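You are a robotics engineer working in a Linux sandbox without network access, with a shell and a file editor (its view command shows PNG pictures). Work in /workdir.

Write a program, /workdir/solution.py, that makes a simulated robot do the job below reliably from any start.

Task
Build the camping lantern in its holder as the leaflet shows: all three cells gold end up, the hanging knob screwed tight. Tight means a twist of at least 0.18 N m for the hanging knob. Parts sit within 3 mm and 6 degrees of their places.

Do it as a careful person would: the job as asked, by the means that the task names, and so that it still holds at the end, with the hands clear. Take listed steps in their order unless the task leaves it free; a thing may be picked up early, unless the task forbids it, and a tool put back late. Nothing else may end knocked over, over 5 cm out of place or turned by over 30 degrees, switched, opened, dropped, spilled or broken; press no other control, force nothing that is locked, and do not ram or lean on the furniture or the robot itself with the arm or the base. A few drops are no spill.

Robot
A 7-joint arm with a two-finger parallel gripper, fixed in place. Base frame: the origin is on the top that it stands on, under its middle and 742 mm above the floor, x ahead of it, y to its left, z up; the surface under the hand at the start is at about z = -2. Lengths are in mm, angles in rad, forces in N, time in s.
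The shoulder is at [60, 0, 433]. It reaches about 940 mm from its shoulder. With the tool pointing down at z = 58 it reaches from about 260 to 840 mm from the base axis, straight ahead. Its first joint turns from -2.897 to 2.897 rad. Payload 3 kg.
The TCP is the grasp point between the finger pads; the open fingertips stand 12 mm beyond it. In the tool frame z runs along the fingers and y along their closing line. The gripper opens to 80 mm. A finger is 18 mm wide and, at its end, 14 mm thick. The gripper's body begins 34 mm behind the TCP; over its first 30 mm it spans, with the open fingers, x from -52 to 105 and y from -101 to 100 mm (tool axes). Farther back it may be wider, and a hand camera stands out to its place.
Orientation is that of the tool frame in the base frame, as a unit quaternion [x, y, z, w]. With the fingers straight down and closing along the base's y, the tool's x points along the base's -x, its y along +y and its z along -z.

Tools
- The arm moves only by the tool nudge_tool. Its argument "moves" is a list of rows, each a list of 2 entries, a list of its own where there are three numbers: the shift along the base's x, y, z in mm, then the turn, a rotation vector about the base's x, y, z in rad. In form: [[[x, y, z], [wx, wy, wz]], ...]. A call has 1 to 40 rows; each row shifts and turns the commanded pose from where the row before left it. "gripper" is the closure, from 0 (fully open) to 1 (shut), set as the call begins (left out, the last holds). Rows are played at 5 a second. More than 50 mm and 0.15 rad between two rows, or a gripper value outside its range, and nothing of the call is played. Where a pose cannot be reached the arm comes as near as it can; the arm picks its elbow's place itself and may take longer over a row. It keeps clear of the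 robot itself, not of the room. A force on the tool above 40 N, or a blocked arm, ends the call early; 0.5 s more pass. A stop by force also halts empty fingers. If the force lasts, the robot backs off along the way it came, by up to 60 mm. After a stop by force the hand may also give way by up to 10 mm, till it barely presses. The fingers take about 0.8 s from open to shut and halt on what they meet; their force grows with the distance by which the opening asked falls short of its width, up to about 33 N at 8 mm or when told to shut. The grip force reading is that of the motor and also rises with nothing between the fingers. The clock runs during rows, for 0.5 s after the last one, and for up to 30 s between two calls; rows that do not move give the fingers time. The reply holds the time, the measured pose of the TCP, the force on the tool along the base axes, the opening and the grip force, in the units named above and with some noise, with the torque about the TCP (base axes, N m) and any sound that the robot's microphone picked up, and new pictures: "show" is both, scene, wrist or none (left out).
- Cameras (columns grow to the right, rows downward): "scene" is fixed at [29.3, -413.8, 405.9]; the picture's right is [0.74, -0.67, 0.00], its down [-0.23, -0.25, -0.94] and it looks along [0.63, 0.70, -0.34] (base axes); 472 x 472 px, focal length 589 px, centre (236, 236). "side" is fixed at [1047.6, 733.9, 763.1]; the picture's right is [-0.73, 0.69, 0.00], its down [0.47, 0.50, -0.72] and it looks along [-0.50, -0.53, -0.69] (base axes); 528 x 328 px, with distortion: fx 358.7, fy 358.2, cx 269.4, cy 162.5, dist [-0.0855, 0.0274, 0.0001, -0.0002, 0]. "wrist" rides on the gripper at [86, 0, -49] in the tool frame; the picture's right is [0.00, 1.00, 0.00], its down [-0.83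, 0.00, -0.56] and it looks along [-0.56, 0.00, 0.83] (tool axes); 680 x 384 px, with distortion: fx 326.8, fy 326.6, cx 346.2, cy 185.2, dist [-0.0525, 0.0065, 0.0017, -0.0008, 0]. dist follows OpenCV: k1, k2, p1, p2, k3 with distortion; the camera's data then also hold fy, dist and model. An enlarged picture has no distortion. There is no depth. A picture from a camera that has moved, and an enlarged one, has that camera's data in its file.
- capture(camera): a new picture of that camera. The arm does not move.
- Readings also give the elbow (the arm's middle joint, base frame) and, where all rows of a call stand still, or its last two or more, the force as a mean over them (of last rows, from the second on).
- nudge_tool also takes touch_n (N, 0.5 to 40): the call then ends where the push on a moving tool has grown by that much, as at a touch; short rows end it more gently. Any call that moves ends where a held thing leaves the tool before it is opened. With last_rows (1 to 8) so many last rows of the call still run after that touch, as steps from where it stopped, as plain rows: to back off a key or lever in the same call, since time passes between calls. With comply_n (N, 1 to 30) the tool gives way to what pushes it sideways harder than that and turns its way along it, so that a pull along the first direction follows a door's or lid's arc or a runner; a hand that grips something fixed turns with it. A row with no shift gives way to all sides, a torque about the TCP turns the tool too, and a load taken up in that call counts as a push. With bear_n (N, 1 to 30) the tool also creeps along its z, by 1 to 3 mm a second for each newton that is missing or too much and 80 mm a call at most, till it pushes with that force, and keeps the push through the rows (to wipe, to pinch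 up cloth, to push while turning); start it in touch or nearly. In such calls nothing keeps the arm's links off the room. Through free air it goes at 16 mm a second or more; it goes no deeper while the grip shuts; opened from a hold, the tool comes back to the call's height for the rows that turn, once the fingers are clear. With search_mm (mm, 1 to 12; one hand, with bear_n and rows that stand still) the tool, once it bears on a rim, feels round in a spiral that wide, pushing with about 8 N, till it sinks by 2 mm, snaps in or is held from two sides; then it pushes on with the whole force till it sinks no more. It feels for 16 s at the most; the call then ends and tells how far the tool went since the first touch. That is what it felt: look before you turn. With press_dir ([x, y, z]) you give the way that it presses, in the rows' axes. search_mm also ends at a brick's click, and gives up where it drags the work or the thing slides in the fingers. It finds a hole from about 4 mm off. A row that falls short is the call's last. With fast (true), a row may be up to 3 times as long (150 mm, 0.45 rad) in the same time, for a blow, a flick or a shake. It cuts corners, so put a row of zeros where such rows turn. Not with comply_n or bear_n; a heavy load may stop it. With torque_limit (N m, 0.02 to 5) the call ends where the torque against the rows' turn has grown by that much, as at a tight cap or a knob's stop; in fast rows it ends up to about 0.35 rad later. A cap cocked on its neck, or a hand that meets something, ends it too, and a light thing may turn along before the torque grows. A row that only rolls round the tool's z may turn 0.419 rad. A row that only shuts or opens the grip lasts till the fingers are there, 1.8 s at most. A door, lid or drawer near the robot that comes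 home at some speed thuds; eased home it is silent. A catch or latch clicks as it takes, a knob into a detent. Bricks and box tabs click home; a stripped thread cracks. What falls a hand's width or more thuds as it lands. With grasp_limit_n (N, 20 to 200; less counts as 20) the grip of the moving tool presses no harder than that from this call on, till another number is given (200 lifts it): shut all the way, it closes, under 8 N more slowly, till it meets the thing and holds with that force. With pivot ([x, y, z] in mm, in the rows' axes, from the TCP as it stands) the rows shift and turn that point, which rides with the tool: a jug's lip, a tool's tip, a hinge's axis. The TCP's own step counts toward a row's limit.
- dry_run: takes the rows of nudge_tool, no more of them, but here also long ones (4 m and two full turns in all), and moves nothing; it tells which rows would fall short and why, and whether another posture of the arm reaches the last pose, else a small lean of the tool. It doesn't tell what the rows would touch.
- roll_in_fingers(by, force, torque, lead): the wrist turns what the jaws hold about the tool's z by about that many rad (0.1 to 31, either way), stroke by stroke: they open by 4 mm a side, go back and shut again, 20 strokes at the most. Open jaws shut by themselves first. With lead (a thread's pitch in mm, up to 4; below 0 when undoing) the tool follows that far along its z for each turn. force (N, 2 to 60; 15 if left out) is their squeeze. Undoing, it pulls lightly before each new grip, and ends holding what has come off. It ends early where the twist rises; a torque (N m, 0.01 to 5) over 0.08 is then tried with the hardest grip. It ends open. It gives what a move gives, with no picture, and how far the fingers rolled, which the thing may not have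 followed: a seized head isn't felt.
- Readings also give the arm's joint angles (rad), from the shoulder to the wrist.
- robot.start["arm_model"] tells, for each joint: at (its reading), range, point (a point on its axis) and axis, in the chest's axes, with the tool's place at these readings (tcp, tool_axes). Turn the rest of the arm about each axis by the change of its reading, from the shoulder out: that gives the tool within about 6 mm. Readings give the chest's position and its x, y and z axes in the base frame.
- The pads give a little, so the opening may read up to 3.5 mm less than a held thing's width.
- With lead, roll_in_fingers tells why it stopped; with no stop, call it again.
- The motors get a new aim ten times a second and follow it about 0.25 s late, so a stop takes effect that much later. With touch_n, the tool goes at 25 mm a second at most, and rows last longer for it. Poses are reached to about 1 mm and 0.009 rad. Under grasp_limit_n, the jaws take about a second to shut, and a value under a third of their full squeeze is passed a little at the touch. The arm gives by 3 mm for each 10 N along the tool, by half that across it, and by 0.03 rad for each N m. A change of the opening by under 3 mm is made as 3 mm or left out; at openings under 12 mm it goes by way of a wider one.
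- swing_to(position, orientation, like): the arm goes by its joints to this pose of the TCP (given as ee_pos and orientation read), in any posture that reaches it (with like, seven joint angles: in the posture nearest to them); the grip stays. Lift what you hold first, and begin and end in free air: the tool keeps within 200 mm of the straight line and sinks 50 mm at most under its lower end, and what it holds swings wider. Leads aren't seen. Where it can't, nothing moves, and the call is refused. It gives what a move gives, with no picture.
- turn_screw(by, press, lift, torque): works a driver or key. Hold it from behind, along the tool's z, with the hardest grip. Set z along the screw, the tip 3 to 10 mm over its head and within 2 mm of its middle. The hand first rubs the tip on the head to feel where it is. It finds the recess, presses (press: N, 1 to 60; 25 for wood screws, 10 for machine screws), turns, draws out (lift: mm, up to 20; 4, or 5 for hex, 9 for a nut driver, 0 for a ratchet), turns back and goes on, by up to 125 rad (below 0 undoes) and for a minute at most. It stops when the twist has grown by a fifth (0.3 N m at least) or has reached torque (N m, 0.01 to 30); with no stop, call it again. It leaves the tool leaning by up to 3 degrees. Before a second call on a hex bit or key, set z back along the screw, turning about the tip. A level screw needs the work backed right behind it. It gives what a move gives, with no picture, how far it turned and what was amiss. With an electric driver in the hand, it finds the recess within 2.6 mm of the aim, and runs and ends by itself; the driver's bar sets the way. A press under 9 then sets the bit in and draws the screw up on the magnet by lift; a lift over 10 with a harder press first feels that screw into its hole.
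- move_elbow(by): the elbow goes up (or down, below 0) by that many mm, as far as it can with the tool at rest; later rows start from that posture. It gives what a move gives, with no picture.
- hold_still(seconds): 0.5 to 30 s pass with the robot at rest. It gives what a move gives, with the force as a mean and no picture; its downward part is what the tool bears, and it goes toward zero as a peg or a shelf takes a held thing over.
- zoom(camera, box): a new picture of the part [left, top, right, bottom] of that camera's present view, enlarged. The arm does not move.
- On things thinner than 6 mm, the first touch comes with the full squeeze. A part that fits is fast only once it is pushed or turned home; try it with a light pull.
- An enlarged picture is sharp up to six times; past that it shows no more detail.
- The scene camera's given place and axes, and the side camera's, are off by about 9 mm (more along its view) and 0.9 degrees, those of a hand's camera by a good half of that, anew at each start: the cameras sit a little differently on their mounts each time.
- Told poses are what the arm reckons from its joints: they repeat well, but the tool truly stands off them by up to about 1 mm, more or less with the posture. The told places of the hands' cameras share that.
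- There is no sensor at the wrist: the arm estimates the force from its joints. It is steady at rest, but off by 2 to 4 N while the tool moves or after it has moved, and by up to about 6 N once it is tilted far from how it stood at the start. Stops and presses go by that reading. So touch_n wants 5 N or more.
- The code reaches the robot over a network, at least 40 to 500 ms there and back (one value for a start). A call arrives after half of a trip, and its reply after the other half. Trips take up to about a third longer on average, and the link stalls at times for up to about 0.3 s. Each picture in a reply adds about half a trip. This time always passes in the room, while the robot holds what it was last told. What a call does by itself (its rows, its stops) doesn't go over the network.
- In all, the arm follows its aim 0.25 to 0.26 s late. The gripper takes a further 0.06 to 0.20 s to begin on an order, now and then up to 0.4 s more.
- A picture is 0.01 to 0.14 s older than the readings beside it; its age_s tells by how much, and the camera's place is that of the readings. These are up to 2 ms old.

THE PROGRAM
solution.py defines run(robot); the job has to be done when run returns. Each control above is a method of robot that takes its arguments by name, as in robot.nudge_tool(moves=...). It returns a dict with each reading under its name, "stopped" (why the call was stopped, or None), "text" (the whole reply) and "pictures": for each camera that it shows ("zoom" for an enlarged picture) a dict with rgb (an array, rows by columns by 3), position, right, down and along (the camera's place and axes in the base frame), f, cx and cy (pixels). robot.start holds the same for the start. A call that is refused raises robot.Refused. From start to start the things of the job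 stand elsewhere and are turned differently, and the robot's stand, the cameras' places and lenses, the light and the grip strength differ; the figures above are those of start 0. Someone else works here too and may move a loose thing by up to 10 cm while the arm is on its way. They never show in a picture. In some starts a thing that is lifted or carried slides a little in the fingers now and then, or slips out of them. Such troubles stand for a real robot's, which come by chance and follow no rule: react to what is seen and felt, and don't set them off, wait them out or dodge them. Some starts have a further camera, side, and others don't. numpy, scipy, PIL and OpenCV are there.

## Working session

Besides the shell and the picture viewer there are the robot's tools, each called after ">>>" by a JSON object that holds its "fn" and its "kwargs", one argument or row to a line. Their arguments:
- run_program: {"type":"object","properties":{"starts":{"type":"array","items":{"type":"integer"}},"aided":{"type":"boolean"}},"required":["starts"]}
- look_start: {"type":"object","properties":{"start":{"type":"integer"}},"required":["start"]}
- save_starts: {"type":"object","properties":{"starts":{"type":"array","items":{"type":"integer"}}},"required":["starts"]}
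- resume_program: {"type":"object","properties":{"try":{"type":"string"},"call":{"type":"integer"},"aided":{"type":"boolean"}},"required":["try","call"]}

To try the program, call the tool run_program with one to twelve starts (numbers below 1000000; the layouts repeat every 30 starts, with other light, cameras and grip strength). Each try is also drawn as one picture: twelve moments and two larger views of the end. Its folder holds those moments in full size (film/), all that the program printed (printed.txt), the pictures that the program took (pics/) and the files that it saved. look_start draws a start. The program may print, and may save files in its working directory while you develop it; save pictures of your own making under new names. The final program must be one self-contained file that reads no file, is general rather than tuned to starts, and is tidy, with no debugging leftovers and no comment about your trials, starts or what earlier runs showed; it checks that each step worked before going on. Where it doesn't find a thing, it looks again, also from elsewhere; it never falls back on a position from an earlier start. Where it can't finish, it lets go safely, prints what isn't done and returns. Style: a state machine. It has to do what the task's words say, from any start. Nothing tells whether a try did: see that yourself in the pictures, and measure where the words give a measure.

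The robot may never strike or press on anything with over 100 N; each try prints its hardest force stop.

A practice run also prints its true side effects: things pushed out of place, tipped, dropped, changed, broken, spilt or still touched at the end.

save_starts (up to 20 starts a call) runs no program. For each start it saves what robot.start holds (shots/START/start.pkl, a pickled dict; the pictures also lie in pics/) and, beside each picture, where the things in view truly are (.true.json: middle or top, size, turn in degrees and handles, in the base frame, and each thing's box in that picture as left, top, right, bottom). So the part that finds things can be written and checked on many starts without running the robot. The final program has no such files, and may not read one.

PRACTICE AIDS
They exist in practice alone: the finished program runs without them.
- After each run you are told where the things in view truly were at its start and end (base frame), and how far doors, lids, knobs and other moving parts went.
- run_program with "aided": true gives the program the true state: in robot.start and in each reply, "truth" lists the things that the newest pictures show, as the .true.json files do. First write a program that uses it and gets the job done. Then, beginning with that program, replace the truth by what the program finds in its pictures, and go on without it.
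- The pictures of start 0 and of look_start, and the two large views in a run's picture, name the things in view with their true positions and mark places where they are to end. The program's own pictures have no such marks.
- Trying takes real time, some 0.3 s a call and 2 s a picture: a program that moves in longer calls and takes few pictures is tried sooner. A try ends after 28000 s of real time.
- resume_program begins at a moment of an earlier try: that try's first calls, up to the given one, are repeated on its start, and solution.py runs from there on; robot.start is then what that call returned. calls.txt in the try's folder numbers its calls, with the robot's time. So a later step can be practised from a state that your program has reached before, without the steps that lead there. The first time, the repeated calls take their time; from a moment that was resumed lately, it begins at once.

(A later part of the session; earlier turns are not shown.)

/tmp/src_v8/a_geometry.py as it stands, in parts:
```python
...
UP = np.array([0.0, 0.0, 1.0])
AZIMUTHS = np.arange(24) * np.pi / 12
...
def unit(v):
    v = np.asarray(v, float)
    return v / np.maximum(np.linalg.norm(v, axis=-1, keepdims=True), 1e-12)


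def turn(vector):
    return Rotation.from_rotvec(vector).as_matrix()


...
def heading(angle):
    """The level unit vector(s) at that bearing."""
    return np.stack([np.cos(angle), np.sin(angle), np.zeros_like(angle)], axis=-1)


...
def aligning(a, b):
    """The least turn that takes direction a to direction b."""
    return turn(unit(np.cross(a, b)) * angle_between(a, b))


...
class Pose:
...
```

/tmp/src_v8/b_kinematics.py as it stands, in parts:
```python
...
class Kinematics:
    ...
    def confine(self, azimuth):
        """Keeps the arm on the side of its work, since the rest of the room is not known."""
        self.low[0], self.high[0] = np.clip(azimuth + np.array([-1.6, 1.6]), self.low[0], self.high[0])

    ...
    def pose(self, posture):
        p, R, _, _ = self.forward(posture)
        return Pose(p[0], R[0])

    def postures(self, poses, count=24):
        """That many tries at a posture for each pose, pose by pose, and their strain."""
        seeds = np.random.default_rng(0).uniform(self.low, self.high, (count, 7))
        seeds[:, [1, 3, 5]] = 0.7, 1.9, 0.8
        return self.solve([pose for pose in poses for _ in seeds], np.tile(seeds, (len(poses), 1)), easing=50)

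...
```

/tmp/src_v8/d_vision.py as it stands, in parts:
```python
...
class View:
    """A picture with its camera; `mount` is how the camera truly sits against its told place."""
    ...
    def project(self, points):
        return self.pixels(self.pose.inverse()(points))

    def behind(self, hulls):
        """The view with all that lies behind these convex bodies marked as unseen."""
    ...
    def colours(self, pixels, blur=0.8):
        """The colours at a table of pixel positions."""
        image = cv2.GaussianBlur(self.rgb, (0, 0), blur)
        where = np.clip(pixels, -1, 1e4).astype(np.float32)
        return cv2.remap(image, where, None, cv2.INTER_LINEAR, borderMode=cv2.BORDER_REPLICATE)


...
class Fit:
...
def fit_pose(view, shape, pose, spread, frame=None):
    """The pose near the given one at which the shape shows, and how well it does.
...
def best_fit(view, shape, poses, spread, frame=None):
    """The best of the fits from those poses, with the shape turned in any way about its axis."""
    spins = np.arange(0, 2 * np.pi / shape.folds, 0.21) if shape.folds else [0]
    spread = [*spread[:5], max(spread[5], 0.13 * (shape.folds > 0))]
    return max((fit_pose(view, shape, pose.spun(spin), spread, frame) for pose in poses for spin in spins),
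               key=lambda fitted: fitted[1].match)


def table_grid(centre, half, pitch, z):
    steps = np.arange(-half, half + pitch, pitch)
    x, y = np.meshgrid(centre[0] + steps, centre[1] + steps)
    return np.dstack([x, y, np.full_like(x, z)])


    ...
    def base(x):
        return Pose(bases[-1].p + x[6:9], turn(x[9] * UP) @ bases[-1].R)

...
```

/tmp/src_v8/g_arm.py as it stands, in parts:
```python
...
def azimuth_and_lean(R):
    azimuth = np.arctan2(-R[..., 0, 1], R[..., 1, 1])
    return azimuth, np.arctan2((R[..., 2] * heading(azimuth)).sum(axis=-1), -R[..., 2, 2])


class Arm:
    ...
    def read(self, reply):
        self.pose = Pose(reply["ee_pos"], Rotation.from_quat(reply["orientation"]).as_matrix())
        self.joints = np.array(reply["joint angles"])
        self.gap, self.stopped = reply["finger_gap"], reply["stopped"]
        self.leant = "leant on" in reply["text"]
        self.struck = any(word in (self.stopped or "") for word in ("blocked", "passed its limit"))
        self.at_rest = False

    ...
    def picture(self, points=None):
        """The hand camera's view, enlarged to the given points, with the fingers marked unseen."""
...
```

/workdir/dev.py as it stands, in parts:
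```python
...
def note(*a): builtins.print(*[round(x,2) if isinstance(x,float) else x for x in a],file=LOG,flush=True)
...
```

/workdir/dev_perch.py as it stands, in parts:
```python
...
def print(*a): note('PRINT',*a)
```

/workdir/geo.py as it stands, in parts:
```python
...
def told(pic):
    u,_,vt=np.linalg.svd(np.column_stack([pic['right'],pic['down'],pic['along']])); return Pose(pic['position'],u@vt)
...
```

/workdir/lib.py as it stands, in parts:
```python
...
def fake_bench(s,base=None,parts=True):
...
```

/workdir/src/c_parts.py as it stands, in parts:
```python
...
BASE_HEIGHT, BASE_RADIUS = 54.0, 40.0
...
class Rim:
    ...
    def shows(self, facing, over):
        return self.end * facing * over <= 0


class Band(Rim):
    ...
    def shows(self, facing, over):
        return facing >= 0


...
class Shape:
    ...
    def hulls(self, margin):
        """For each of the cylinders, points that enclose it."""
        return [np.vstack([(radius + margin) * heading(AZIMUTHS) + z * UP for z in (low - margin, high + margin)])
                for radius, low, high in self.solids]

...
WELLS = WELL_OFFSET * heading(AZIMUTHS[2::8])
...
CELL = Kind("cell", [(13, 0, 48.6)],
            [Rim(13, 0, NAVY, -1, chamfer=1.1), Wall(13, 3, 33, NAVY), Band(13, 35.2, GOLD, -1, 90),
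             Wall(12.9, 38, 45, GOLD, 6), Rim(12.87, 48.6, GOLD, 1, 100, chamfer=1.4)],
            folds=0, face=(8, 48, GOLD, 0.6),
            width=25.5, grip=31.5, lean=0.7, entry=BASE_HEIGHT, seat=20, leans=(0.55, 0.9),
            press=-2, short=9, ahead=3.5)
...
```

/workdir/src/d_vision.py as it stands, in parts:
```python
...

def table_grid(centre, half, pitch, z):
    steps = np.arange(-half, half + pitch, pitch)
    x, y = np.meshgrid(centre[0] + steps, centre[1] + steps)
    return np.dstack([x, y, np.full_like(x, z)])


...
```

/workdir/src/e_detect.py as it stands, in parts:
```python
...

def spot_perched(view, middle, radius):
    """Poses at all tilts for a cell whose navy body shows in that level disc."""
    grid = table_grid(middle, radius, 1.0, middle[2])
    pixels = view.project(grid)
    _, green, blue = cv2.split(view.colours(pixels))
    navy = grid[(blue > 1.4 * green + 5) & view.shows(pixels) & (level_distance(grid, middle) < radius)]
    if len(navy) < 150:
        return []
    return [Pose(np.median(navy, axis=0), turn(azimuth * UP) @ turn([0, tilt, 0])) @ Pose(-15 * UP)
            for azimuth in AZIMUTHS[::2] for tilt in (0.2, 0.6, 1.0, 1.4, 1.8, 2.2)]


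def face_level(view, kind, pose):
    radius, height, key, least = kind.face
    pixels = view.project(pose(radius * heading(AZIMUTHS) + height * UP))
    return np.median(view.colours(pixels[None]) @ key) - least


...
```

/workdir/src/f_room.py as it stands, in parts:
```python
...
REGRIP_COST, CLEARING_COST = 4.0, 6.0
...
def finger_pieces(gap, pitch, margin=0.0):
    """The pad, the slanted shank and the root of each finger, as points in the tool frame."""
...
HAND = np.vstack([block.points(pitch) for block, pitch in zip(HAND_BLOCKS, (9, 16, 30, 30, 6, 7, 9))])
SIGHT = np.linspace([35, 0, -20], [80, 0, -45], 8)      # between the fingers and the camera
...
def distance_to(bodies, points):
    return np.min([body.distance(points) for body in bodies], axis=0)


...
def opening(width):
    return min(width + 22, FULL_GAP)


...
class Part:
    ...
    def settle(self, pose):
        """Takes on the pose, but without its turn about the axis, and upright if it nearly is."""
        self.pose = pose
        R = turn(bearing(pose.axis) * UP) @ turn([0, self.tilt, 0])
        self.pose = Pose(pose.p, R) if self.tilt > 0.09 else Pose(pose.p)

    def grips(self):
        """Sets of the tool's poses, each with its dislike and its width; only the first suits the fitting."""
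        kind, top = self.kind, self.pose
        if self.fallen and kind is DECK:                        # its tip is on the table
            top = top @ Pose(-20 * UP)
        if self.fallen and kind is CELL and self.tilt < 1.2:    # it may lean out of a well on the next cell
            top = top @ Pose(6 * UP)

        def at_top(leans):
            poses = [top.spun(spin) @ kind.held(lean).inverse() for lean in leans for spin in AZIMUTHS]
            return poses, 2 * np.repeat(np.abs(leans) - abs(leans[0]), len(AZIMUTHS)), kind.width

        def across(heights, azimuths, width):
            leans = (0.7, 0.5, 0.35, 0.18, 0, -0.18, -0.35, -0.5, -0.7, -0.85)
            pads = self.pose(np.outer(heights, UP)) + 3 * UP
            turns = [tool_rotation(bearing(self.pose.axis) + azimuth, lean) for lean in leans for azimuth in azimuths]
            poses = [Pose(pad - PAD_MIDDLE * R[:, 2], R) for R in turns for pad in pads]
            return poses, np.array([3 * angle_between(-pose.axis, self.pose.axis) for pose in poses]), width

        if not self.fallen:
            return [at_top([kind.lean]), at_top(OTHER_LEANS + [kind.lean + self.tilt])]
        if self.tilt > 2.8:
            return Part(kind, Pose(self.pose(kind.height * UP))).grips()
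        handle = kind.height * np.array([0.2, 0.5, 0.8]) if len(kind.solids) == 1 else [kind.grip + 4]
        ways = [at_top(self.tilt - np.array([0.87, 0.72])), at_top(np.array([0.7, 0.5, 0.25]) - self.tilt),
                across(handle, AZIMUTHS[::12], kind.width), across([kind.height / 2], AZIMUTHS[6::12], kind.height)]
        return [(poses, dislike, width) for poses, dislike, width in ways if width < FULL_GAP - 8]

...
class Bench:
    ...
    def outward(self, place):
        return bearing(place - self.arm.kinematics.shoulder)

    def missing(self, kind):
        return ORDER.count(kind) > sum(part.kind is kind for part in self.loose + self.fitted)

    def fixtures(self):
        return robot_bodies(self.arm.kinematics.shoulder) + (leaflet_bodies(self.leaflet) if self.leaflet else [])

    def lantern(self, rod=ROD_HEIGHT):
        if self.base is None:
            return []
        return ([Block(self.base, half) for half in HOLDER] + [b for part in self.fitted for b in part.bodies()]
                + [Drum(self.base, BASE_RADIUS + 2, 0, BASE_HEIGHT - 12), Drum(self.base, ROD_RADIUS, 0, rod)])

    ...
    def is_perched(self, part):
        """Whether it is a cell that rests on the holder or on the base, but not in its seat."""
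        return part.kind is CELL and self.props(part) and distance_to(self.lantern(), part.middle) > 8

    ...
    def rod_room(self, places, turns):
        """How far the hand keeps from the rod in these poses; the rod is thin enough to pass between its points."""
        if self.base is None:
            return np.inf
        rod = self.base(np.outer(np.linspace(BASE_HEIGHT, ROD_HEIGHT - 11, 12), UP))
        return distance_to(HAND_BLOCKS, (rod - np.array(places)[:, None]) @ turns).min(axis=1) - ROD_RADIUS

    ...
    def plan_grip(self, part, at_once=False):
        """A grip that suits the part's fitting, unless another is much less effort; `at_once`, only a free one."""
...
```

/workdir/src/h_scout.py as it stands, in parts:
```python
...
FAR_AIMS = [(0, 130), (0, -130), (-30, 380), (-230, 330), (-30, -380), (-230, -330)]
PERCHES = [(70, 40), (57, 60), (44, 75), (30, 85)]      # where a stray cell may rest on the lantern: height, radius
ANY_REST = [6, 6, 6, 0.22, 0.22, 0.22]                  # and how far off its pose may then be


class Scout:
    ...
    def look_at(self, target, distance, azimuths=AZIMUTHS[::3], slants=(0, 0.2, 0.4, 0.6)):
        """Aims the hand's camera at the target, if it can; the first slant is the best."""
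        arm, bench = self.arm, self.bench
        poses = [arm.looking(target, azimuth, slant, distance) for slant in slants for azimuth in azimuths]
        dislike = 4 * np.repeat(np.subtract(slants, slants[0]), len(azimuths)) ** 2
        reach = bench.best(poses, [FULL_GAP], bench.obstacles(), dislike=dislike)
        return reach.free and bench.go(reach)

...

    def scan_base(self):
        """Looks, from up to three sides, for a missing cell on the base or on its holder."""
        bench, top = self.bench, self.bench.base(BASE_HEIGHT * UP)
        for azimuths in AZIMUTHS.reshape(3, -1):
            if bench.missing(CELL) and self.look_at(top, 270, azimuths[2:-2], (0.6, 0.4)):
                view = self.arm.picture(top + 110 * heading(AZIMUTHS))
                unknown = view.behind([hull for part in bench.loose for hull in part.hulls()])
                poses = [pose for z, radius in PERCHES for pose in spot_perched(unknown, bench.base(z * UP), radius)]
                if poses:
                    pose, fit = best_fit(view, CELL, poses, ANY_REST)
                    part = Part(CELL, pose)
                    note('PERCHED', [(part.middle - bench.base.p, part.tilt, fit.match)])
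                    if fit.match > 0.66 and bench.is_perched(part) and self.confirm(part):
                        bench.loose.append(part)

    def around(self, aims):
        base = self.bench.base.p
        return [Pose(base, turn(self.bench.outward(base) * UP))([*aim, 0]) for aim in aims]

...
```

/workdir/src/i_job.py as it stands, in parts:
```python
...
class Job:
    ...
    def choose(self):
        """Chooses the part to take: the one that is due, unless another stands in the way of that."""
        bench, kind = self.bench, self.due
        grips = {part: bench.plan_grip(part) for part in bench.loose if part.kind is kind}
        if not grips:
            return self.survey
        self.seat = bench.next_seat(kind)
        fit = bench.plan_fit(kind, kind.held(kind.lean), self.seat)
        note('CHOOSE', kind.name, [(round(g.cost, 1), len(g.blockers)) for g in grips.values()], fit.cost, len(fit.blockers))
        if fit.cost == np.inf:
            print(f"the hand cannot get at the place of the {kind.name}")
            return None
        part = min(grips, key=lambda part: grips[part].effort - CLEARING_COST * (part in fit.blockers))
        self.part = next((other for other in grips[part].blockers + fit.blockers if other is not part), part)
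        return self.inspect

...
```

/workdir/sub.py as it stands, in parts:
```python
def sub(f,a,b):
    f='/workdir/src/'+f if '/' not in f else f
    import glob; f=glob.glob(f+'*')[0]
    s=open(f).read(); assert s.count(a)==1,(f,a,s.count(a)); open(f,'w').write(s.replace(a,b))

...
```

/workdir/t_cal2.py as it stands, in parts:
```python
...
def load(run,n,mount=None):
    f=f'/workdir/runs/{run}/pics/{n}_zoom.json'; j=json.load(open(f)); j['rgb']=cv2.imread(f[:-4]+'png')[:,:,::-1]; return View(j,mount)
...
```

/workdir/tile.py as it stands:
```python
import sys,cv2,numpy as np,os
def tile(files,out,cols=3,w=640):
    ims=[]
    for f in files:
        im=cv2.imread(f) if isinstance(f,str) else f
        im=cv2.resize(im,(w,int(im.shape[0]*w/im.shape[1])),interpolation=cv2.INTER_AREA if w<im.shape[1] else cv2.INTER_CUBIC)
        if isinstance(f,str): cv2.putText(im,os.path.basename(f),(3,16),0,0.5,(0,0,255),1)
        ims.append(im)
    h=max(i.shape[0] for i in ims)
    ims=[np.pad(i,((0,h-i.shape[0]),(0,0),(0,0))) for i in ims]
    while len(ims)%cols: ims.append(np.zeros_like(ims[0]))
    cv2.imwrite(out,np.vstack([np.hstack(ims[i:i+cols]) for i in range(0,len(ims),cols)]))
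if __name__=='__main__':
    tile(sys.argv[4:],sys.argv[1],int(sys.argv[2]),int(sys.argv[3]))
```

>>> {"fn": "run_program", "kwargs": {
  "starts": [3,25,4,12,20,22],
  "aided": true
}}

```text
start 3: the program ran to its end; ended at 800 s after 484 calls; force stops 0; side effects: none; picture: runs/043_start3/film.png
truly, at the start (base frame, mm): large cell middle [213.0, 532.0, 25.0], turned -5.0 degrees; large cell middle [123.0, 324.0, 25.0], turned 30.0 degrees; large cell middle [28.0, 431.0, 25.0], turned -59.0 degrees; lamp deck middle [-150.0, 330.0, 45.0], turned 175.0 degrees; diffuser tube middle [243.0, 641.0, 33.0], turned -21.0 degrees; lantern globe middle [3.0, 333.0, 35.0], turned 148.0 degrees; lantern hood middle [-17.0, 705.0, 10.0], turned -160.0 degrees; hanging knob middle [218.0, 796.0, 17.0], turned -14.0 degrees; lantern base middle [74.0, 545.0, 93.0], turned 88.0 degrees; lantern leaflet middle [-198.0, 631.0, 132.0], turned 87.0 degrees
truly, at the end (base frame, mm): large cell middle [62.0, 527.0, 45.0], turned -157.0 degrees; large cell middle [64.0, 563.0, 45.0], turned -115.0 degrees; large cell middle [94.0, 544.0, 45.0], turned -109.0 degrees; lamp deck middle [-150.0, 330.0, 45.0], turned 175.0 degrees; diffuser tube middle [174.0, 373.0, 33.0], turned -36.0 degrees; lantern globe middle [3.0, 333.0, 35.0], turned 148.0 degrees; lantern hood middle [-17.0, 705.0, 10.0], turned -160.0 degrees; hanging knob middle [218.0, 796.0, 17.0], turned -14.0 degrees; lantern base middle [74.0, 545.0, 93.0], turned 88.0 degrees; lantern leaflet middle [-198.0, 631.0, 132.0], turned 87.0 degrees

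start 25: the program ran to its end; ended at 299 s after 174 calls; force stops 0; side effects: none; picture: runs/043_start25/film.png
truly, at the start (base frame, mm): large cell middle [665.0, 34.0, 19.0], turned -72.0 degrees; large cell middle [320.0, 190.0, 19.0], turned 9.0 degrees; large cell middle [323.0, 84.0, 19.0], turned 125.0 degrees; lamp deck middle [542.0, 231.0, 39.0], turned -109.0 degrees; diffuser tube middle [635.0, 287.0, 27.0], turned 1.0 degrees; lantern globe middle [544.0, -81.0, 29.0], turned 166.0 degrees; lantern hood middle [798.0, 153.0, 4.0], turned -103.0 degrees; hanging knob middle [620.0, -42.0, 11.0], turned 90.0 degrees; lantern leaflet middle [434.0, 462.0, 126.0], turned 3.0 degrees; lantern base middle [451.0, 113.0, 87.0], turned 3.0 degrees
truly, at the end (base frame, mm): large cell middle [443.0, 133.0, 73.0], turned 64.0 degrees; large cell middle [320.0, 190.0, 19.0], turned 9.0 degrees; large cell middle [323.0, 84.0, 19.0], turned 125.0 degrees; lamp deck middle [542.0, 231.0, 39.0], turned -109.0 degrees; diffuser tube middle [635.0, 287.0, 27.0], turned 1.0 degrees; lantern globe middle [544.0, -81.0, 29.0], turned 166.0 degrees; lantern hood middle [798.0, 153.0, 4.0], turned -103.0 degrees; hanging knob middle [620.0, -42.0, 11.0], turned 90.0 degrees

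start 4: the program ran to its end; ended at 1176 s after 592 calls; force stops 0; side effects: none; picture: runs/043_start4/film.png
truly, at the start (base frame, mm): large cell middle [452.0, 15.0, 21.0], turned -114.0 degrees; large cell middle [358.0, 24.0, 21.0], turned -145.0 degrees; large cell middle [333.0, 216.0, 21.0], turned -24.0 degrees; lamp deck middle [228.0, 178.0, 41.0], turned 71.0 degrees; diffuser tube middle [340.0, 330.0, 29.0], turned 123.0 degrees; lantern globe middle [652.0, 195.0, 31.0], turned -125.0 degrees; lantern hood middle [849.0, 217.0, 6.0], turned 91.0 degrees; hanging knob middle [584.0, 57.0, 13.0], turned -128.0 degrees; lantern base middle [506.0, 192.0, 89.0], turned -2.0 degrees
truly, at the end (base frame, mm): large cell middle [488.0, 203.0, 41.0], turned -1.0 degrees; large cell middle [511.0, 174.0, 68.0], turned 144.0 degrees; large cell middle [507.0, -9.0, 21.0], turned -24.0 degrees; lamp deck middle [228.0, 178.0, 41.0], turned 71.0 degrees; diffuser tube middle [340.0, 330.0, 29.0], turned 123.0 degrees; lantern globe middle [652.0, 195.0, 31.0], turned -125.0 degrees; lantern hood middle [849.0, 217.0, 6.0], turned 91.0 degrees; hanging knob middle [584.0, 57.0, 13.0], turned -128.0 degrees; lantern base middle [506.0, 191.0, 89.0], turned -2.0 degrees

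start 12: the program ran to its end; ended at 488 s after 316 calls; force stops 0; side effects: none; picture: runs/043_start12/film.png
truly, at the start (base frame, mm): large cell middle [442.0, 27.0, 17.0], turned -162.0 degrees; large cell middle [394.0, 274.0, 17.0], turned -31.0 degrees; large cell middle [417.0, 127.0, 17.0], turned -21.0 degrees; lamp deck middle [318.0, 274.0, 37.0], turned 91.0 degrees; diffuser tube middle [811.0, -68.0, 25.0], turned 112.0 degrees; lantern globe middle [683.0, 245.0, 27.0], turned -92.0 degrees; lantern hood middle [866.0, 141.0, 2.0], turned -34.0 degrees; hanging knob middle [815.0, 20.0, 9.0], turned -29.0 degrees; lantern base middle [570.0, 130.0, 85.0], turned -4.0 degrees
truly, at the end (base frame, mm): large cell middle [554.0, 142.0, 37.0], turned 124.0 degrees; large cell middle [569.0, 109.0, 37.0], turned -80.0 degrees; large cell middle [589.0, 140.0, 37.0], turned 85.0 degrees; lamp deck middle [318.0, 274.0, 37.0], turned 91.0 degrees; diffuser tube middle [811.0, -68.0, 25.0], turned 112.0 degrees; lantern globe middle [683.0, 245.0, 27.0], turned -92.0 degrees; lantern hood middle [866.0, 141.0, 2.0], turned -34.0 degrees; hanging knob middle [815.0, 20.0, 9.0], turned -29.0 degrees; lantern base middle [570.0, 130.0, 85.0], turned -4.0 degrees; lantern leaflet middle [666.0, 422.0, 124.0], turned -7.0 degrees

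start 20: the program ran to its end; ended at 584 s after 390 calls; force stops 0; side effects: none; picture: runs/043_start20/film.png
truly, at the start (base frame, mm): large cell middle [384.0, 236.0, 23.0], turned -59.0 degrees; large cell middle [748.0, 362.0, 23.0], turned -63.0 degrees; large cell middle [728.0, 201.0, 23.0], turned -123.0 degrees; lamp deck middle [564.0, 374.0, 43.0], turned 25.0 degrees; diffuser tube middle [335.0, 48.0, 31.0], turned -144.0 degrees; lantern globe middle [412.0, 109.0, 33.0], turned -66.0 degrees; lantern hood middle [660.0, 111.0, 8.0], turned -171.0 degrees; hanging knob middle [241.0, 140.0, 15.0], turned 113.0 degrees
truly, at the end (base frame, mm): large cell middle [584.0, 244.0, 68.0], turned -20.0 degrees; large cell middle [613.0, 219.0, 43.0], turned -29.0 degrees; large cell middle [577.0, 218.0, 43.0], turned 173.0 degrees; lamp deck middle [564.0, 374.0, 43.0], turned 25.0 degrees; diffuser tube middle [335.0, 48.0, 31.0], turned -144.0 degrees; lantern globe middle [412.0, 109.0, 33.0], turned -66.0 degrees; lantern hood middle [660.0, 111.0, 8.0], turned -171.0 degrees; hanging knob middle [241.0, 140.0, 15.0], turned 113.0 degrees; lantern base middle [594.0, 229.0, 91.0], turned -178.0 degrees; lantern leaflet middle [608.0, -95.0, 131.0], turned -175.0 degrees

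start 22: the program ran to its end; ended at 828 s after 491 calls; force stops 0; side effects: none; picture: runs/043_start22/film.png
truly, at the start (base frame, mm): large cell middle [296.0, -569.0, 21.0], turned 175.0 degrees; large cell middle [342.0, -761.0, 21.0], turned -164.0 degrees; large cell middle [94.0, -349.0, 21.0], turned -178.0 degrees; lamp deck middle [20.0, -785.0, 41.0], turned -14.0 degrees; diffuser tube middle [357.0, -326.0, 29.0], turned 168.0 degrees; lantern globe middle [163.0, -365.0, 31.0], turned 147.0 degrees; lantern hood middle [159.0, -205.0, 6.0], turned 75.0 degrees; hanging knob middle [240.0, -348.0, 13.0], turned 0.0 degrees; lantern base middle [172.0, -502.0, 89.0], turned 88.0 degrees; lantern leaflet middle [-80.0, -440.0, 128.0], turned 77.0 degrees
truly, at the end (base frame, mm): large cell middle [162.0, -483.0, 41.0], turned -173.0 degrees; large cell middle [193.0, -503.0, 41.0], turned 76.0 degrees; large cell middle [160.0, -520.0, 41.0], turned 156.0 degrees; lamp deck middle [20.0, -785.0, 41.0], turned -14.0 degrees; diffuser tube middle [357.0, -326.0, 29.0], turned 168.0 degrees; lantern globe middle [366.0, -452.0, 31.0], turned 132.0 degrees; lantern hood middle [159.0, -205.0, 6.0], turned 75.0 degrees; hanging knob middle [240.0, -348.0, 13.0], turned 0.0 degrees; lantern base middle [172.0, -502.0, 89.0], turned 88.0 degrees; lantern leaflet middle [-80.0, -440.0, 128.0], turned 77.0 degrees
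```

```bash
cd /workdir; for s in 25 4 20; do echo "== $s"; tac runs/043_start$s/log.txt | awk '{print} /DROPPED/{exit}' | tac | grep -E "PERCHED|TROUBLE|GONE|FOUND|passed its|DROPPED|CHOOSE|^GRIP|  see" | grep -v "not in its place" | sed -E 's/\(array\(//; s/(\.[0-9][0-9])[0-9]+/\1/g' | cut -c1-130 | head -16; done;  python3 tile.py /tmp/o.jpg 3 400 $(for s in 25 4 20; do ls runs/043_start$s/d?.jpg | tail -1; done)
```

```text
== 25
DROPPED 99 [[-8.0, 20.0, 80.0], [-131.0, 77.0, 26.0], [-128.0, -29.0, 26.0]]
  see 100 cell [432.21 122.43  15.59] d(fwd,left,up) [-0.03 -0.05  2.26] tilt [0. 0.] m0.30 s0.19
  see 103 cell [432.2  122.39  15.87] d(fwd,left,up) [-0.02 -0.01  2.54] tilt [0. 0.] m0.24 s0.20
PERCHED [[-4.27, 53.54, 41.87]), 0.32, 0.72)]
  see 109 cell [445.2  159.11  12.22] d(fwd,left,up) [ 0.28 -0.09  0.03] tilt [18.48 -0.95] m0.56 s0.63
PERCHED [[-23.99,  31.09,  55.1 ]), 0.42, 0.85)]
  see 114 cell [437.51 137.44  28.81] d(fwd,left,up) [-2.4  -0.52  2.49] tilt [24.15  0.67] m0.65 s0.68
  see 118 cell [443.78 143.74  30.98] d(fwd,left,up) [-7.77 -4.33  2.18] tilt [32.86 -5.09] m0.14 s1.00
GONE cell [437.51 137.44  28.81]
  see 138 cell [485.22 178.18  -6.67] d(fwd,left,up) [-1.85 -0.55  0.  ] tilt [0. 0.] m0.15 s0.86
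  see 170 cell [428.91 190.35  -1.62] d(fwd,left,up) [-1.09  5.79  5.05] tilt [ -2.54 -10.29] m0.37 s0.58
  see 171 cell [454.91 230.22   6.33] d(fwd,left,up) [-1.91 -0.17  0.  ] tilt [-57.27  -1.63] m0.28 s0.67
== 4
DROPPED 142 [[-18.0, 11.0, 45.0], [5.0, -18.0, 72.0], [-173.0, 24.0, 25.0]]
  see 143 cell [505.63 171.54  29.36] d(fwd,left,up) [ 0.49 -0.57 13.34] tilt [0. 0.] m0.05 s1.00
  see 146 cell [505.26 171.18  27.89] d(fwd,left,up) [ 0.49 -0.06 11.87] tilt [0. 0.] m0.01 s1.00
PERCHED [[  5.12, -16.26,  69.25]), 0.34, 0.92)]
  see 151 cell [504.25 172.03  42.26] d(fwd,left,up) [ 0.38  0.05 -0.18] tilt [ 12.92 -14.58] m0.92 s0.71
CHOOSE cell [(1.2, 0), (5.2, 0)] 4.41 0
GRIP cell [333.24 217.4   -3.98] [-2.09  0.7 ] 1.22 [ 0.64  0.39  0.11  2.38 -0.26  1.07 -3.22]
  see 166 cell [332.92 215.4   -3.98] d(fwd,left,up) [1.89 0.73 0.  ] tilt [0. 0.] m0.93 s1.00
  see 172 cell [333.04 217.62 105.49] d(fwd,left,up) [-0.35  0.5  -0.12] tilt [0.14 0.08] m0.96 s0.76
  see 173 cell [333.05 217.63 105.49] d(fwd,left,up) [-0.02 -0.    0.  ] tilt [0.14 0.08] m0.95 s0.75
  see 178 cell [506.78  -8.04 111.01] d(fwd,left,up) [0.14 0.15 0.01] tilt [0.08 0.3 ] m0.96 s0.75
CHOOSE cell [(5.1, 0), (0.1, 0)] 4.22 0
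GRIP cell [508.09  -6.76  -3.98] [2.09 0.7 ] 0.26 [-0.24  0.5   0.05  2.19  0.57  1.04 -2.73]
  see 194 cell [506.74  -6.99  -3.98] d(fwd,left,up) [0.47 1.28 0.  ] tilt [0. 0.] m0.92 s1.00
  see 200 cell [507.33  -7.06 105.54] d(fwd,left,up) [-0.72  0.32  0.  ] tilt [0.03 0.04] m0.98 s0.76
  see 201 cell [507.35  -7.08 105.53] d(fwd,left,up) [-0.02 -0.01 -0.01] tilt [0.03 0.04] m0.99 s0.76
== 20
DROPPED 315 [[-10.0, 16.0, 70.0], [19.0, -9.0, 45.0], [-17.0, -10.0, 45.0]]
  see 316 cell [594.35 249.04  16.83] d(fwd,left,up) [-0.33  0.14 -1.05] tilt [0. 0.] m0.02 s1.00
  see 319 cell [594.31 249.2   17.29] d(fwd,left,up) [-0.3  -0.02 -0.6 ] tilt [0. 0.] m0.02 s1.00
PERCHED [[-11.22,  16.27,  67.6 ]), 0.71, 0.74)]
  see 329 cell [596.42 253.23  46.84] d(fwd,left,up) [ 0.62 -0.21 -0.32] tilt [17.22 33.43] m0.78 s0.67
CHOOSE cell [(inf, 0)] 4.15 1
TROUBLE the hand cannot get at the cell
PERCHED [[-10.12,  15.58,  68.61]), 0.72, 0.74)]
  see 347 cell [596.21 253.31  46.58] d(fwd,left,up) [ 2.6  -0.32 -1.72] tilt [17.37 33.34] m0.77 s0.67
CHOOSE cell [(inf, 0)] 4.16 1
TROUBLE the hand cannot get at the cell
PERCHED [[-10.27,  15.62,  68.73]), 0.72, 0.74)]
  see 364 cell [596.48 253.09  47.19] d(fwd,left,up) [ 2.04 -0.31 -1.19] tilt [17.37 33.37] m0.76 s0.68
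CHOOSE cell [(inf, 0)] 4.16 1
TROUBLE the hand cannot get at the cell
PERCHED [[-11.41,  16.48,  67.13]), 0.71, 0.73)]
```

View /tmp/o.jpg

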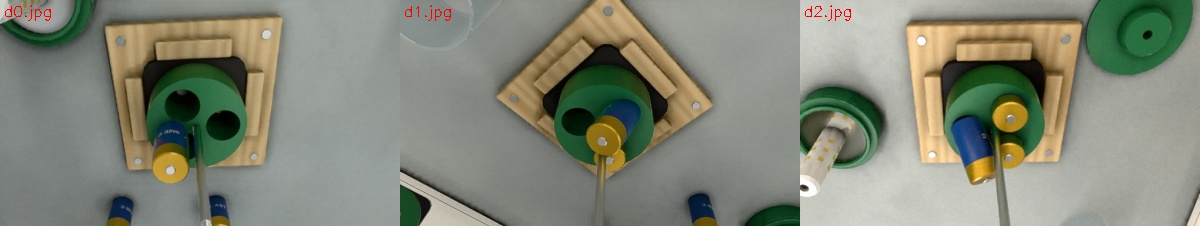

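```bash
cd /workdir; cat > t_perch3.py <<'E'
from lib import *
def bench_of(run,s):
    D=pickle.load(open(f'/workdir/runs/{run}/data.pkl','rb')); B=fake_bench(s,Pose(*D['base']),False); B.arm.kinematics.confine(B.outward(B.base.p)); return B,D
B,D=bench_of('043_start20',20)
S=[s for s in D['shown'] if s['n']==329][0]; P=Part(CELL,None); P.settle(Pose(*S['pose'])); print(P.pose.axis,P.middle-B.base.p)
B.fitted=[Part(CELL,Pose(w+20*UP)) for w in B.base(WELLS) if (w-B.base.p)[1]<0]
B.loose.append(P)
for poses,dis,w in P.grips():
    hand=np.vstack([HAND,SIGHT]); fing=np.vstack([x for g in (opening(w),w) for x in finger_pieces(g,6)])
    bod=B.lantern()+B.fixtures()
    r1=np.array([distance_to(bod,q(HAND)).min() for q in poses]); r2=np.array([distance_to(bod,q(fing)).min() for q in poses]); r4=np.array([distance_to(bod,q(SIGHT)).min() for q in poses]); r3=B.rod_room([q.p for q in poses],[q.R for q in poses])
    r=np.minimum(np.minimum(r1,r2),np.minimum(r3,r4))
    for k in np.argsort(-r)[:3]: print(np.array(azimuth_and_lean(poses[k].R)),np.array([r1[k],r2[k],r3[k],r4[k]]),B.arm.kinematics.postures([poses[k]])[1].min())
    print()
print(B.plan_grip(P).cost)
E
python3 t_perch3.py
```

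```text
[-0.55 -0.35  0.75] [-11.47  16.49  67.29]
[-2.58 -0.87] [14.83  1.42 23.23 17.46] inf
[-2.58 -0.72] [ 8.8   0.47 17.12 17.08] 1.8121481431379052
[ 2.14 -0.2 ] [ 5.57  0.26  5.64 32.47] 1.8762785327282272

[-2.58 -1.18] [30.08  3.73 41.25 31.51] 2.4759643740282646
[ 1.8  -0.31] [ 2.4   2.69  2.8  41.75] 0.6896361798982331
[ 2.14 -0.59] [18.51  2.19 18.63 38.31] 0.8029444403151704

[-2.58 -0.85] [10.8  -0.4  19.01 17.07] inf
[-2.58 -0.7 ] [ 8.43 -0.44 15.19 17.13] 1.7266086575333537
[-2.58 -0.5 ] [ 6.93 -0.73  6.7  19.12] 0.8210116052261304

[-1.   0.7] [ 8.38 -0.8   8.75 30.51] 0.8295217469460601
[ 2.14 -0.85] [ 3.19 -1.4  10.54  0.43] 0.19012590594101025
[-1.   0.5] [-1.09 -1.89 -2.05 37.38] 0.5249683257234605

inf
```

```bash
cd /workdir; python3 tile.py /tmp/o.jpg 3 400 runs/043_start25/m109.jpg runs/043_start25/m114.jpg runs/043_start25/m118.jpg
```

```text
(no output)
```

View /tmp/o.jpg

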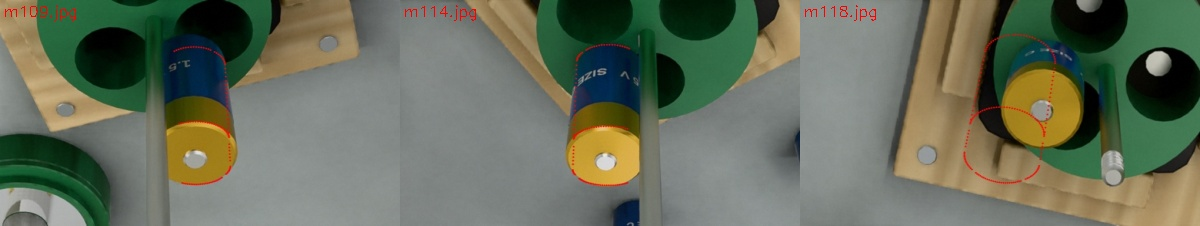

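```bash
cd /workdir; python3 - <<'E'
from sub import *
s=open('src/e_detect.py').read(); a=s.index('def spot_perched'); b=s.index('def face_level')
s=s[:a]+'''def spot_perched(views, base):
    """Poses at all tilts for a cell over the holder, where its navy body shows in two views or more."""
    grid, votes = np.vstack([table_grid(base, 110, 2.0, base[2] + z) for z in range(0, 110, 2)]), 0
    for view in views:
        pixels = view.project(grid)
        _, green, blue = cv2.split(view.colours(pixels))
        votes += (blue > 1.4 * green + 5) & view.shows(pixels)
    if np.sum(votes > 1) < 300:
        return []
    middle = grid[votes > 1].mean(axis=0)
    return [Pose(middle, turn(azimuth * UP) @ turn([0, tilt, 0])) @ Pose(-15 * UP)
            for azimuth in AZIMUTHS[::2] for tilt in (0.15, 0.45, 0.8, 1.2, 1.57, 1.9, 2.3)]


'''+s[b:]
open('src/e_detect.py','w').write(s)
s=open('src/h_scout.py').read(); a=s.index('    def scan_base'); b=s.index('    def around')
s=s[:a]+'''    def scan_base(self):
        """Looks, from three sides, for a missing cell on the base or on its holder."""
        bench, top, views = self.bench, self.bench.base(BASE_HEIGHT * UP), []
        known = [hull for part in bench.loose for hull in part.hulls()]
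        for azimuths in AZIMUTHS.reshape(3, -1):
            if bench.missing(CELL) and self.look_at(top, 270, azimuths[2:-2], (0.6, 0.4)):
                views.append(self.arm.picture(top + 110 * heading(AZIMUTHS)))
        poses = spot_perched([view.behind(known) for view in views], bench.base.p)
        if poses:
            pose, fit = max((best_fit(view, CELL, poses, ANY_REST) for view in views),
                            key=lambda fitted: fitted[1].match * fitted[1].seen)
            note('PERCHED', [(Part(CELL, pose).middle - bench.base.p, Part(CELL, pose).tilt, fit.match)], poses[0](15 * UP) - bench.base.p)
            if fit.match > 0.66 and bench.is_perched(Part(CELL, pose)):
                bench.loose.append(Part(CELL, pose))

'''+s[b:]
s=s.replace('''PERCHES = [(70, 40), (57, 60), (44, 75), (30, 85)]      # where a stray cell may rest on the lantern: height, radius
ANY_REST = [6, 6, 6, 0.22, 0.22, 0.22]                  # and how far off its pose may then be
''','''ANY_REST = [6, 6, 6, 0.22, 0.22, 0.22]      # how far off the pose of a cell may be that is not on the table
''')
open('src/h_scout.py','w').write(s)
sub('i_','''        part = min(grips, key=lambda part: grips[part].effort - CLEARING_COST * (part in fit.blockers))
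        self.part = next((other for other in grips[part].blockers + fit.blockers if other is not part), part)
''','''        in_way = list(filter(bench.is_perched, bench.loose)) + fit.blockers
        part = min(grips, key=lambda part: grips[part].effort - CLEARING_COST * (part in in_way))
        self.part = next((other for other in grips[part].blockers + in_way if other is not part), part)
''')
sub('f_','top = top @ Pose(6 * UP)','top = top @ Pose(9 * UP)')
E
python3 t_perch3.py | tail -1
cat > t_perch.py <<'E'
from lib import *
from multiprocessing import Pool
def cases(run):
    D=pickle.load(open(f'/workdir/runs/{run}/data.pkl','rb')); mount=Pose(*D['mount']); base=Pose(*D['base'])
    files=sorted(glob.glob(f'/workdir/runs/{run}/pics/*_zoom.json')); calls=[l for l in open(f'runs/{run}/calls.txt') if 'zoom' in l]
    nums=[int(re.match(r'\s*(\d+)',l).group(1)) for l in calls]; F=dict(zip(nums,files))
    T=None; out=[]; V=[]
    for l in open(f'runs/{run}/log.txt'):
        if l.startswith('DROPPED'): T=np.array(eval(l.split(' ',2)[2])); V=[]
        if l.startswith('   #') and T is not None:
            n=int(l.split()[0][1:])
            if n+1 in F:
                j=json.load(open(F[n+1])); j['rgb']=cv2.imread(F[n+1][:-4]+'png')[:,:,::-1]; v=View(j,mount)
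                if abs(np.linalg.norm(v.told.p-base(54*UP))-270)<2 and len(V)<3: V.append(v)
        if l.startswith(('STATE choose','PRINT Not')) and T is not None:
            if len(V)>1: out.append((run,V,base,T))
            T=None
    return out
def one(a):
    run,V,base,T=a
    known=[t for t in T if abs(t[2]-25.5)<1.5 and np.hypot(*t[:2])>100]
    poses=spot_perched([v.behind([h for t in known for h in Part(CELL,Pose(base.p+t*[1,1,0])).hulls(3)]) for v in V],base.p)
    if not poses: return run+' none '+str([t.tolist() for t in T if np.hypot(*t[:2])<130 and abs(t[2]-45)>1.5])
    t0=time.time(); o=run; R=[best_fit(v,CELL,poses,ANY_REST) for v in V]; pose,fit=max(R,key=lambda f:f[1].match*f[1].seen); m=Part(CELL,pose).middle-base.p; t=T[np.linalg.norm(T-m,axis=1).argmin()]
    return o+' %s v%d navy%s e%.1f m%.2f tilt%.2f %.0fs'%(t,len(V),(poses[0](15*UP)-base.p).round(),np.linalg.norm(t-m),fit.match,Part(CELL,pose).tilt,time.time()-t0)
if __name__=='__main__':
    C=[c for r in sorted(glob.glob('runs/04[23]_*')) for c in cases(os.path.basename(r))]
    for o in Pool(os.cpu_count()).map(one,C): print(o)
E
python3 t_perch.py
```

```text
13.495758507368867
042_start10 none [[25.0, 119.0, 25.0]]
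042_start10 [ 91. -90.  13.] v3 navy[ 81. -82.  19.] e5.5 m0.92 tilt1.63 7s
042_start10 [ 73. -91.  13.] v3 navy[ 65. -84.  19.] e5.8 m0.98 tilt1.59 8s
042_start16 [-67. -68.  26.] v3 navy[-65. -62.  26.] e7.7 m0.94 tilt1.61 9s
042_start16 [-18. -11.  46.] v3 navy[-35.   8.  24.] e7.3 m0.66 tilt0.12 9s
042_start16 [107. -26.  14.] v3 navy[ 92. -27.  18.] e2.2 m0.79 tilt1.56 9s
042_start19 none [[-62.0, -95.0, 26.0]]
042_start19 [-30. -98.  14.] v3 navy[-27. -91.  19.] e14.2 m0.83 tilt1.54 8s
042_start19 none []
042_start2 [ 27. -98.  21.] v3 navy[ 23. -94.  23.] e12.6 m0.95 tilt1.89 8s
042_start2 [ -2. -21.  46.] v3 navy[-18. -39.  21.] e41.6 m0.55 tilt2.45 9s
042_start2 [113.  84.  14.] v3 navy[103.  72.  19.] e3.3 m0.81 tilt1.58 8s
042_start28 [-90.  94.  13.] v3 navy[-83.  87.  16.] e14.9 m0.94 tilt1.53 7s
042_start28 [-18.  14.  45.] v3 navy[-29.  34.  16.] e11.4 m0.56 tilt0.29 9s
042_start28 [110. -36.  13.] v3 navy[ 97. -41.  19.] e3.8 m0.79 tilt1.57 8s
042_start7 [-95.   9.  24.] v3 navy[-55.  44.  24.] e42.3 m0.45 tilt1.19 9s
042_start7 [  68. -106.   13.] v3 navy[ 58. -99.  20.] e4.7 m0.84 tilt1.59 8s
043_start20 [-10.  16.  70.] v2 navy[-1. 22. 58.] e2.0 m0.81 tilt0.71 6s
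043_start22 [-18.  -7.  70.] v2 navy[-12. -16.  61.] e2.9 m0.82 tilt0.70 6s
043_start25 [-8. 20. 80.] v2 navy[-10.  23.  53.] e28.0 m0.79 tilt0.43 6s
043_start3 [-21.  -3.  67.] v3 navy[-17.  -9.  66.] e1.6 m0.78 tilt1.55 10s
```

```bash
cd /workdir; head -30 src/a_geometry.py; python3 - <<'E'
from sub import *
sub('d_','''def table_grid(''','''def stereo_fit(views, shape, poses, spread):
    """The best fit in one of the views, with its depth from another; and the lesser of the two matches."""
    fits = []
    for view in views:
        pose, fit = best_fit(view, shape, poses, spread)
        middle = pose(shape.height / 2 * UP)
        sight = Pose(middle, aligning(UP, unit(view.pose.p - middle)))
        for other in views:
            if other is not view:
                moved, check = fit_pose(other, shape, pose, [1, 1, 20, 0.1, 0.1, 0.1], sight)
                fits.append((moved, min(fit.match * fit.seen, check.match * check.seen)))
    return max(fits, key=lambda fitted: fitted[1])


def table_grid(''')
sub('h_','''            pose, fit = max((best_fit(view, CELL, poses, ANY_REST) for view in views),
                            key=lambda fitted: fitted[1].match * fitted[1].seen)
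''','''            pose, match = stereo_fit(views, CELL, poses, ANY_REST)
''')
sub('h_','tilt, fit.match)], poses','tilt, match)], poses')
sub('h_','if fit.match > 0.66 and','if match > 0.6 and')
s=open('t_perch.py').read()
s=s.replace("R=[best_fit(v,CELL,poses,ANY_REST) for v in V]; pose,fit=max(R,key=lambda f:f[1].match*f[1].seen)","pose,match=stereo_fit(V,CELL,poses,ANY_REST)").replace('fit.match','match')
open('t_perch.py','w').write(s)
E
python3 t_perch.py
```

```text
"""Builds the camping lantern: three cells, lamp deck, diffuser, globe, hood and hanging knob.

The states, in class Job: find_holder -> find_leaflet -> survey; then for each part
choose -> inspect -> grip -> carry -> insert -> release -> verify (and screw, for the knob); at last stand_clear.
set_down parks a part that is in the way or badly held, and recover follows any step that fails.

Lengths are in mm, angles in rad, forces in N.
"""
from copy import copy
from dataclasses import dataclass, field, replace
from itertools import product

import cv2
import numpy as np
from scipy import ndimage
from scipy.spatial.transform import Rotation

UP = np.array([0.0, 0.0, 1.0])
AZIMUTHS = np.arange(24) * np.pi / 12


# ---------------------------------------------------------------- geometry

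def unit(v):
    v = np.asarray(v, float)
    return v / np.maximum(np.linalg.norm(v, axis=-1, keepdims=True), 1e-12)


def turn(vector):
    return Rotation.from_rotvec(vector).as_matrix()
042_start10 none [[25.0, 119.0, 25.0]]
042_start10 [ 91. -90.  13.] v3 navy[ 81. -82.  19.] e2.7 m0.35 tilt1.59 7s
042_start10 [ 73. -91.  13.] v3 navy[ 65. -84.  19.] e2.3 m0.51 tilt1.67 7s
042_start16 [-67. -68.  26.] v3 navy[-65. -62.  26.] e3.8 m0.87 tilt1.59 8s
042_start16 [-18. -11.  46.] v3 navy[-35.   8.  24.] e3.7 m0.62 tilt0.08 8s
042_start16 [107. -26.  14.] v3 navy[ 92. -27.  18.] e2.5 m0.76 tilt1.58 8s
042_start19 none [[-62.0, -95.0, 26.0]]
042_start19 [-30. -98.  14.] v3 navy[-27. -91.  19.] e1.8 m0.79 tilt1.62 8s
042_start19 none []
042_start2 [ 27. -98.  21.] v3 navy[ 23. -94.  23.] e4.2 m0.72 tilt1.95 8s
042_start2 [ -2. -21.  46.] v3 navy[-18. -39.  21.] e7.0 m0.50 tilt0.48 9s
042_start2 [113.  84.  14.] v3 navy[103.  72.  19.] e3.1 m0.80 tilt1.58 8s
042_start28 [-90.  94.  13.] v3 navy[-83.  87.  16.] e1.9 m0.45 tilt1.61 6s
042_start28 [-18.  14.  45.] v3 navy[-29.  34.  16.] e5.1 m0.52 tilt0.31 9s
042_start28 [110. -36.  13.] v3 navy[ 97. -41.  19.] e2.3 m0.72 tilt1.56 8s
042_start7 [-22.  89.  21.] v3 navy[-55.  44.  24.] e50.6 m0.14 tilt1.24 8s
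042_start7 [  68. -106.   13.] v3 navy[ 58. -99.  20.] e1.1 m0.75 tilt1.56 8s
043_start20 [-10.  16.  70.] v2 navy[-1. 22. 58.] e1.9 m0.75 tilt0.72 5s
043_start22 [-18.  -7.  70.] v2 navy[-12. -16.  61.] e2.4 m0.72 tilt0.71 5s
043_start25 [-8. 20. 80.] v2 navy[-10.  23.  53.] e2.4 m0.58 tilt0.01 5s
043_start3 [-21.  -3.  67.] v3 navy[-17.  -9.  66.] e0.7 m0.63 tilt1.55 8s
```

```bash
cd /workdir; sed -i 's/if match > 0.6 and bench.is_perched/if match > 0.5 and bench.is_perched/' src/h_scout.py; echo "SALT=2" > dev_x.py; ./build.sh dev.py dev_perch.py dev_x.py
```

```text
(no output)
```

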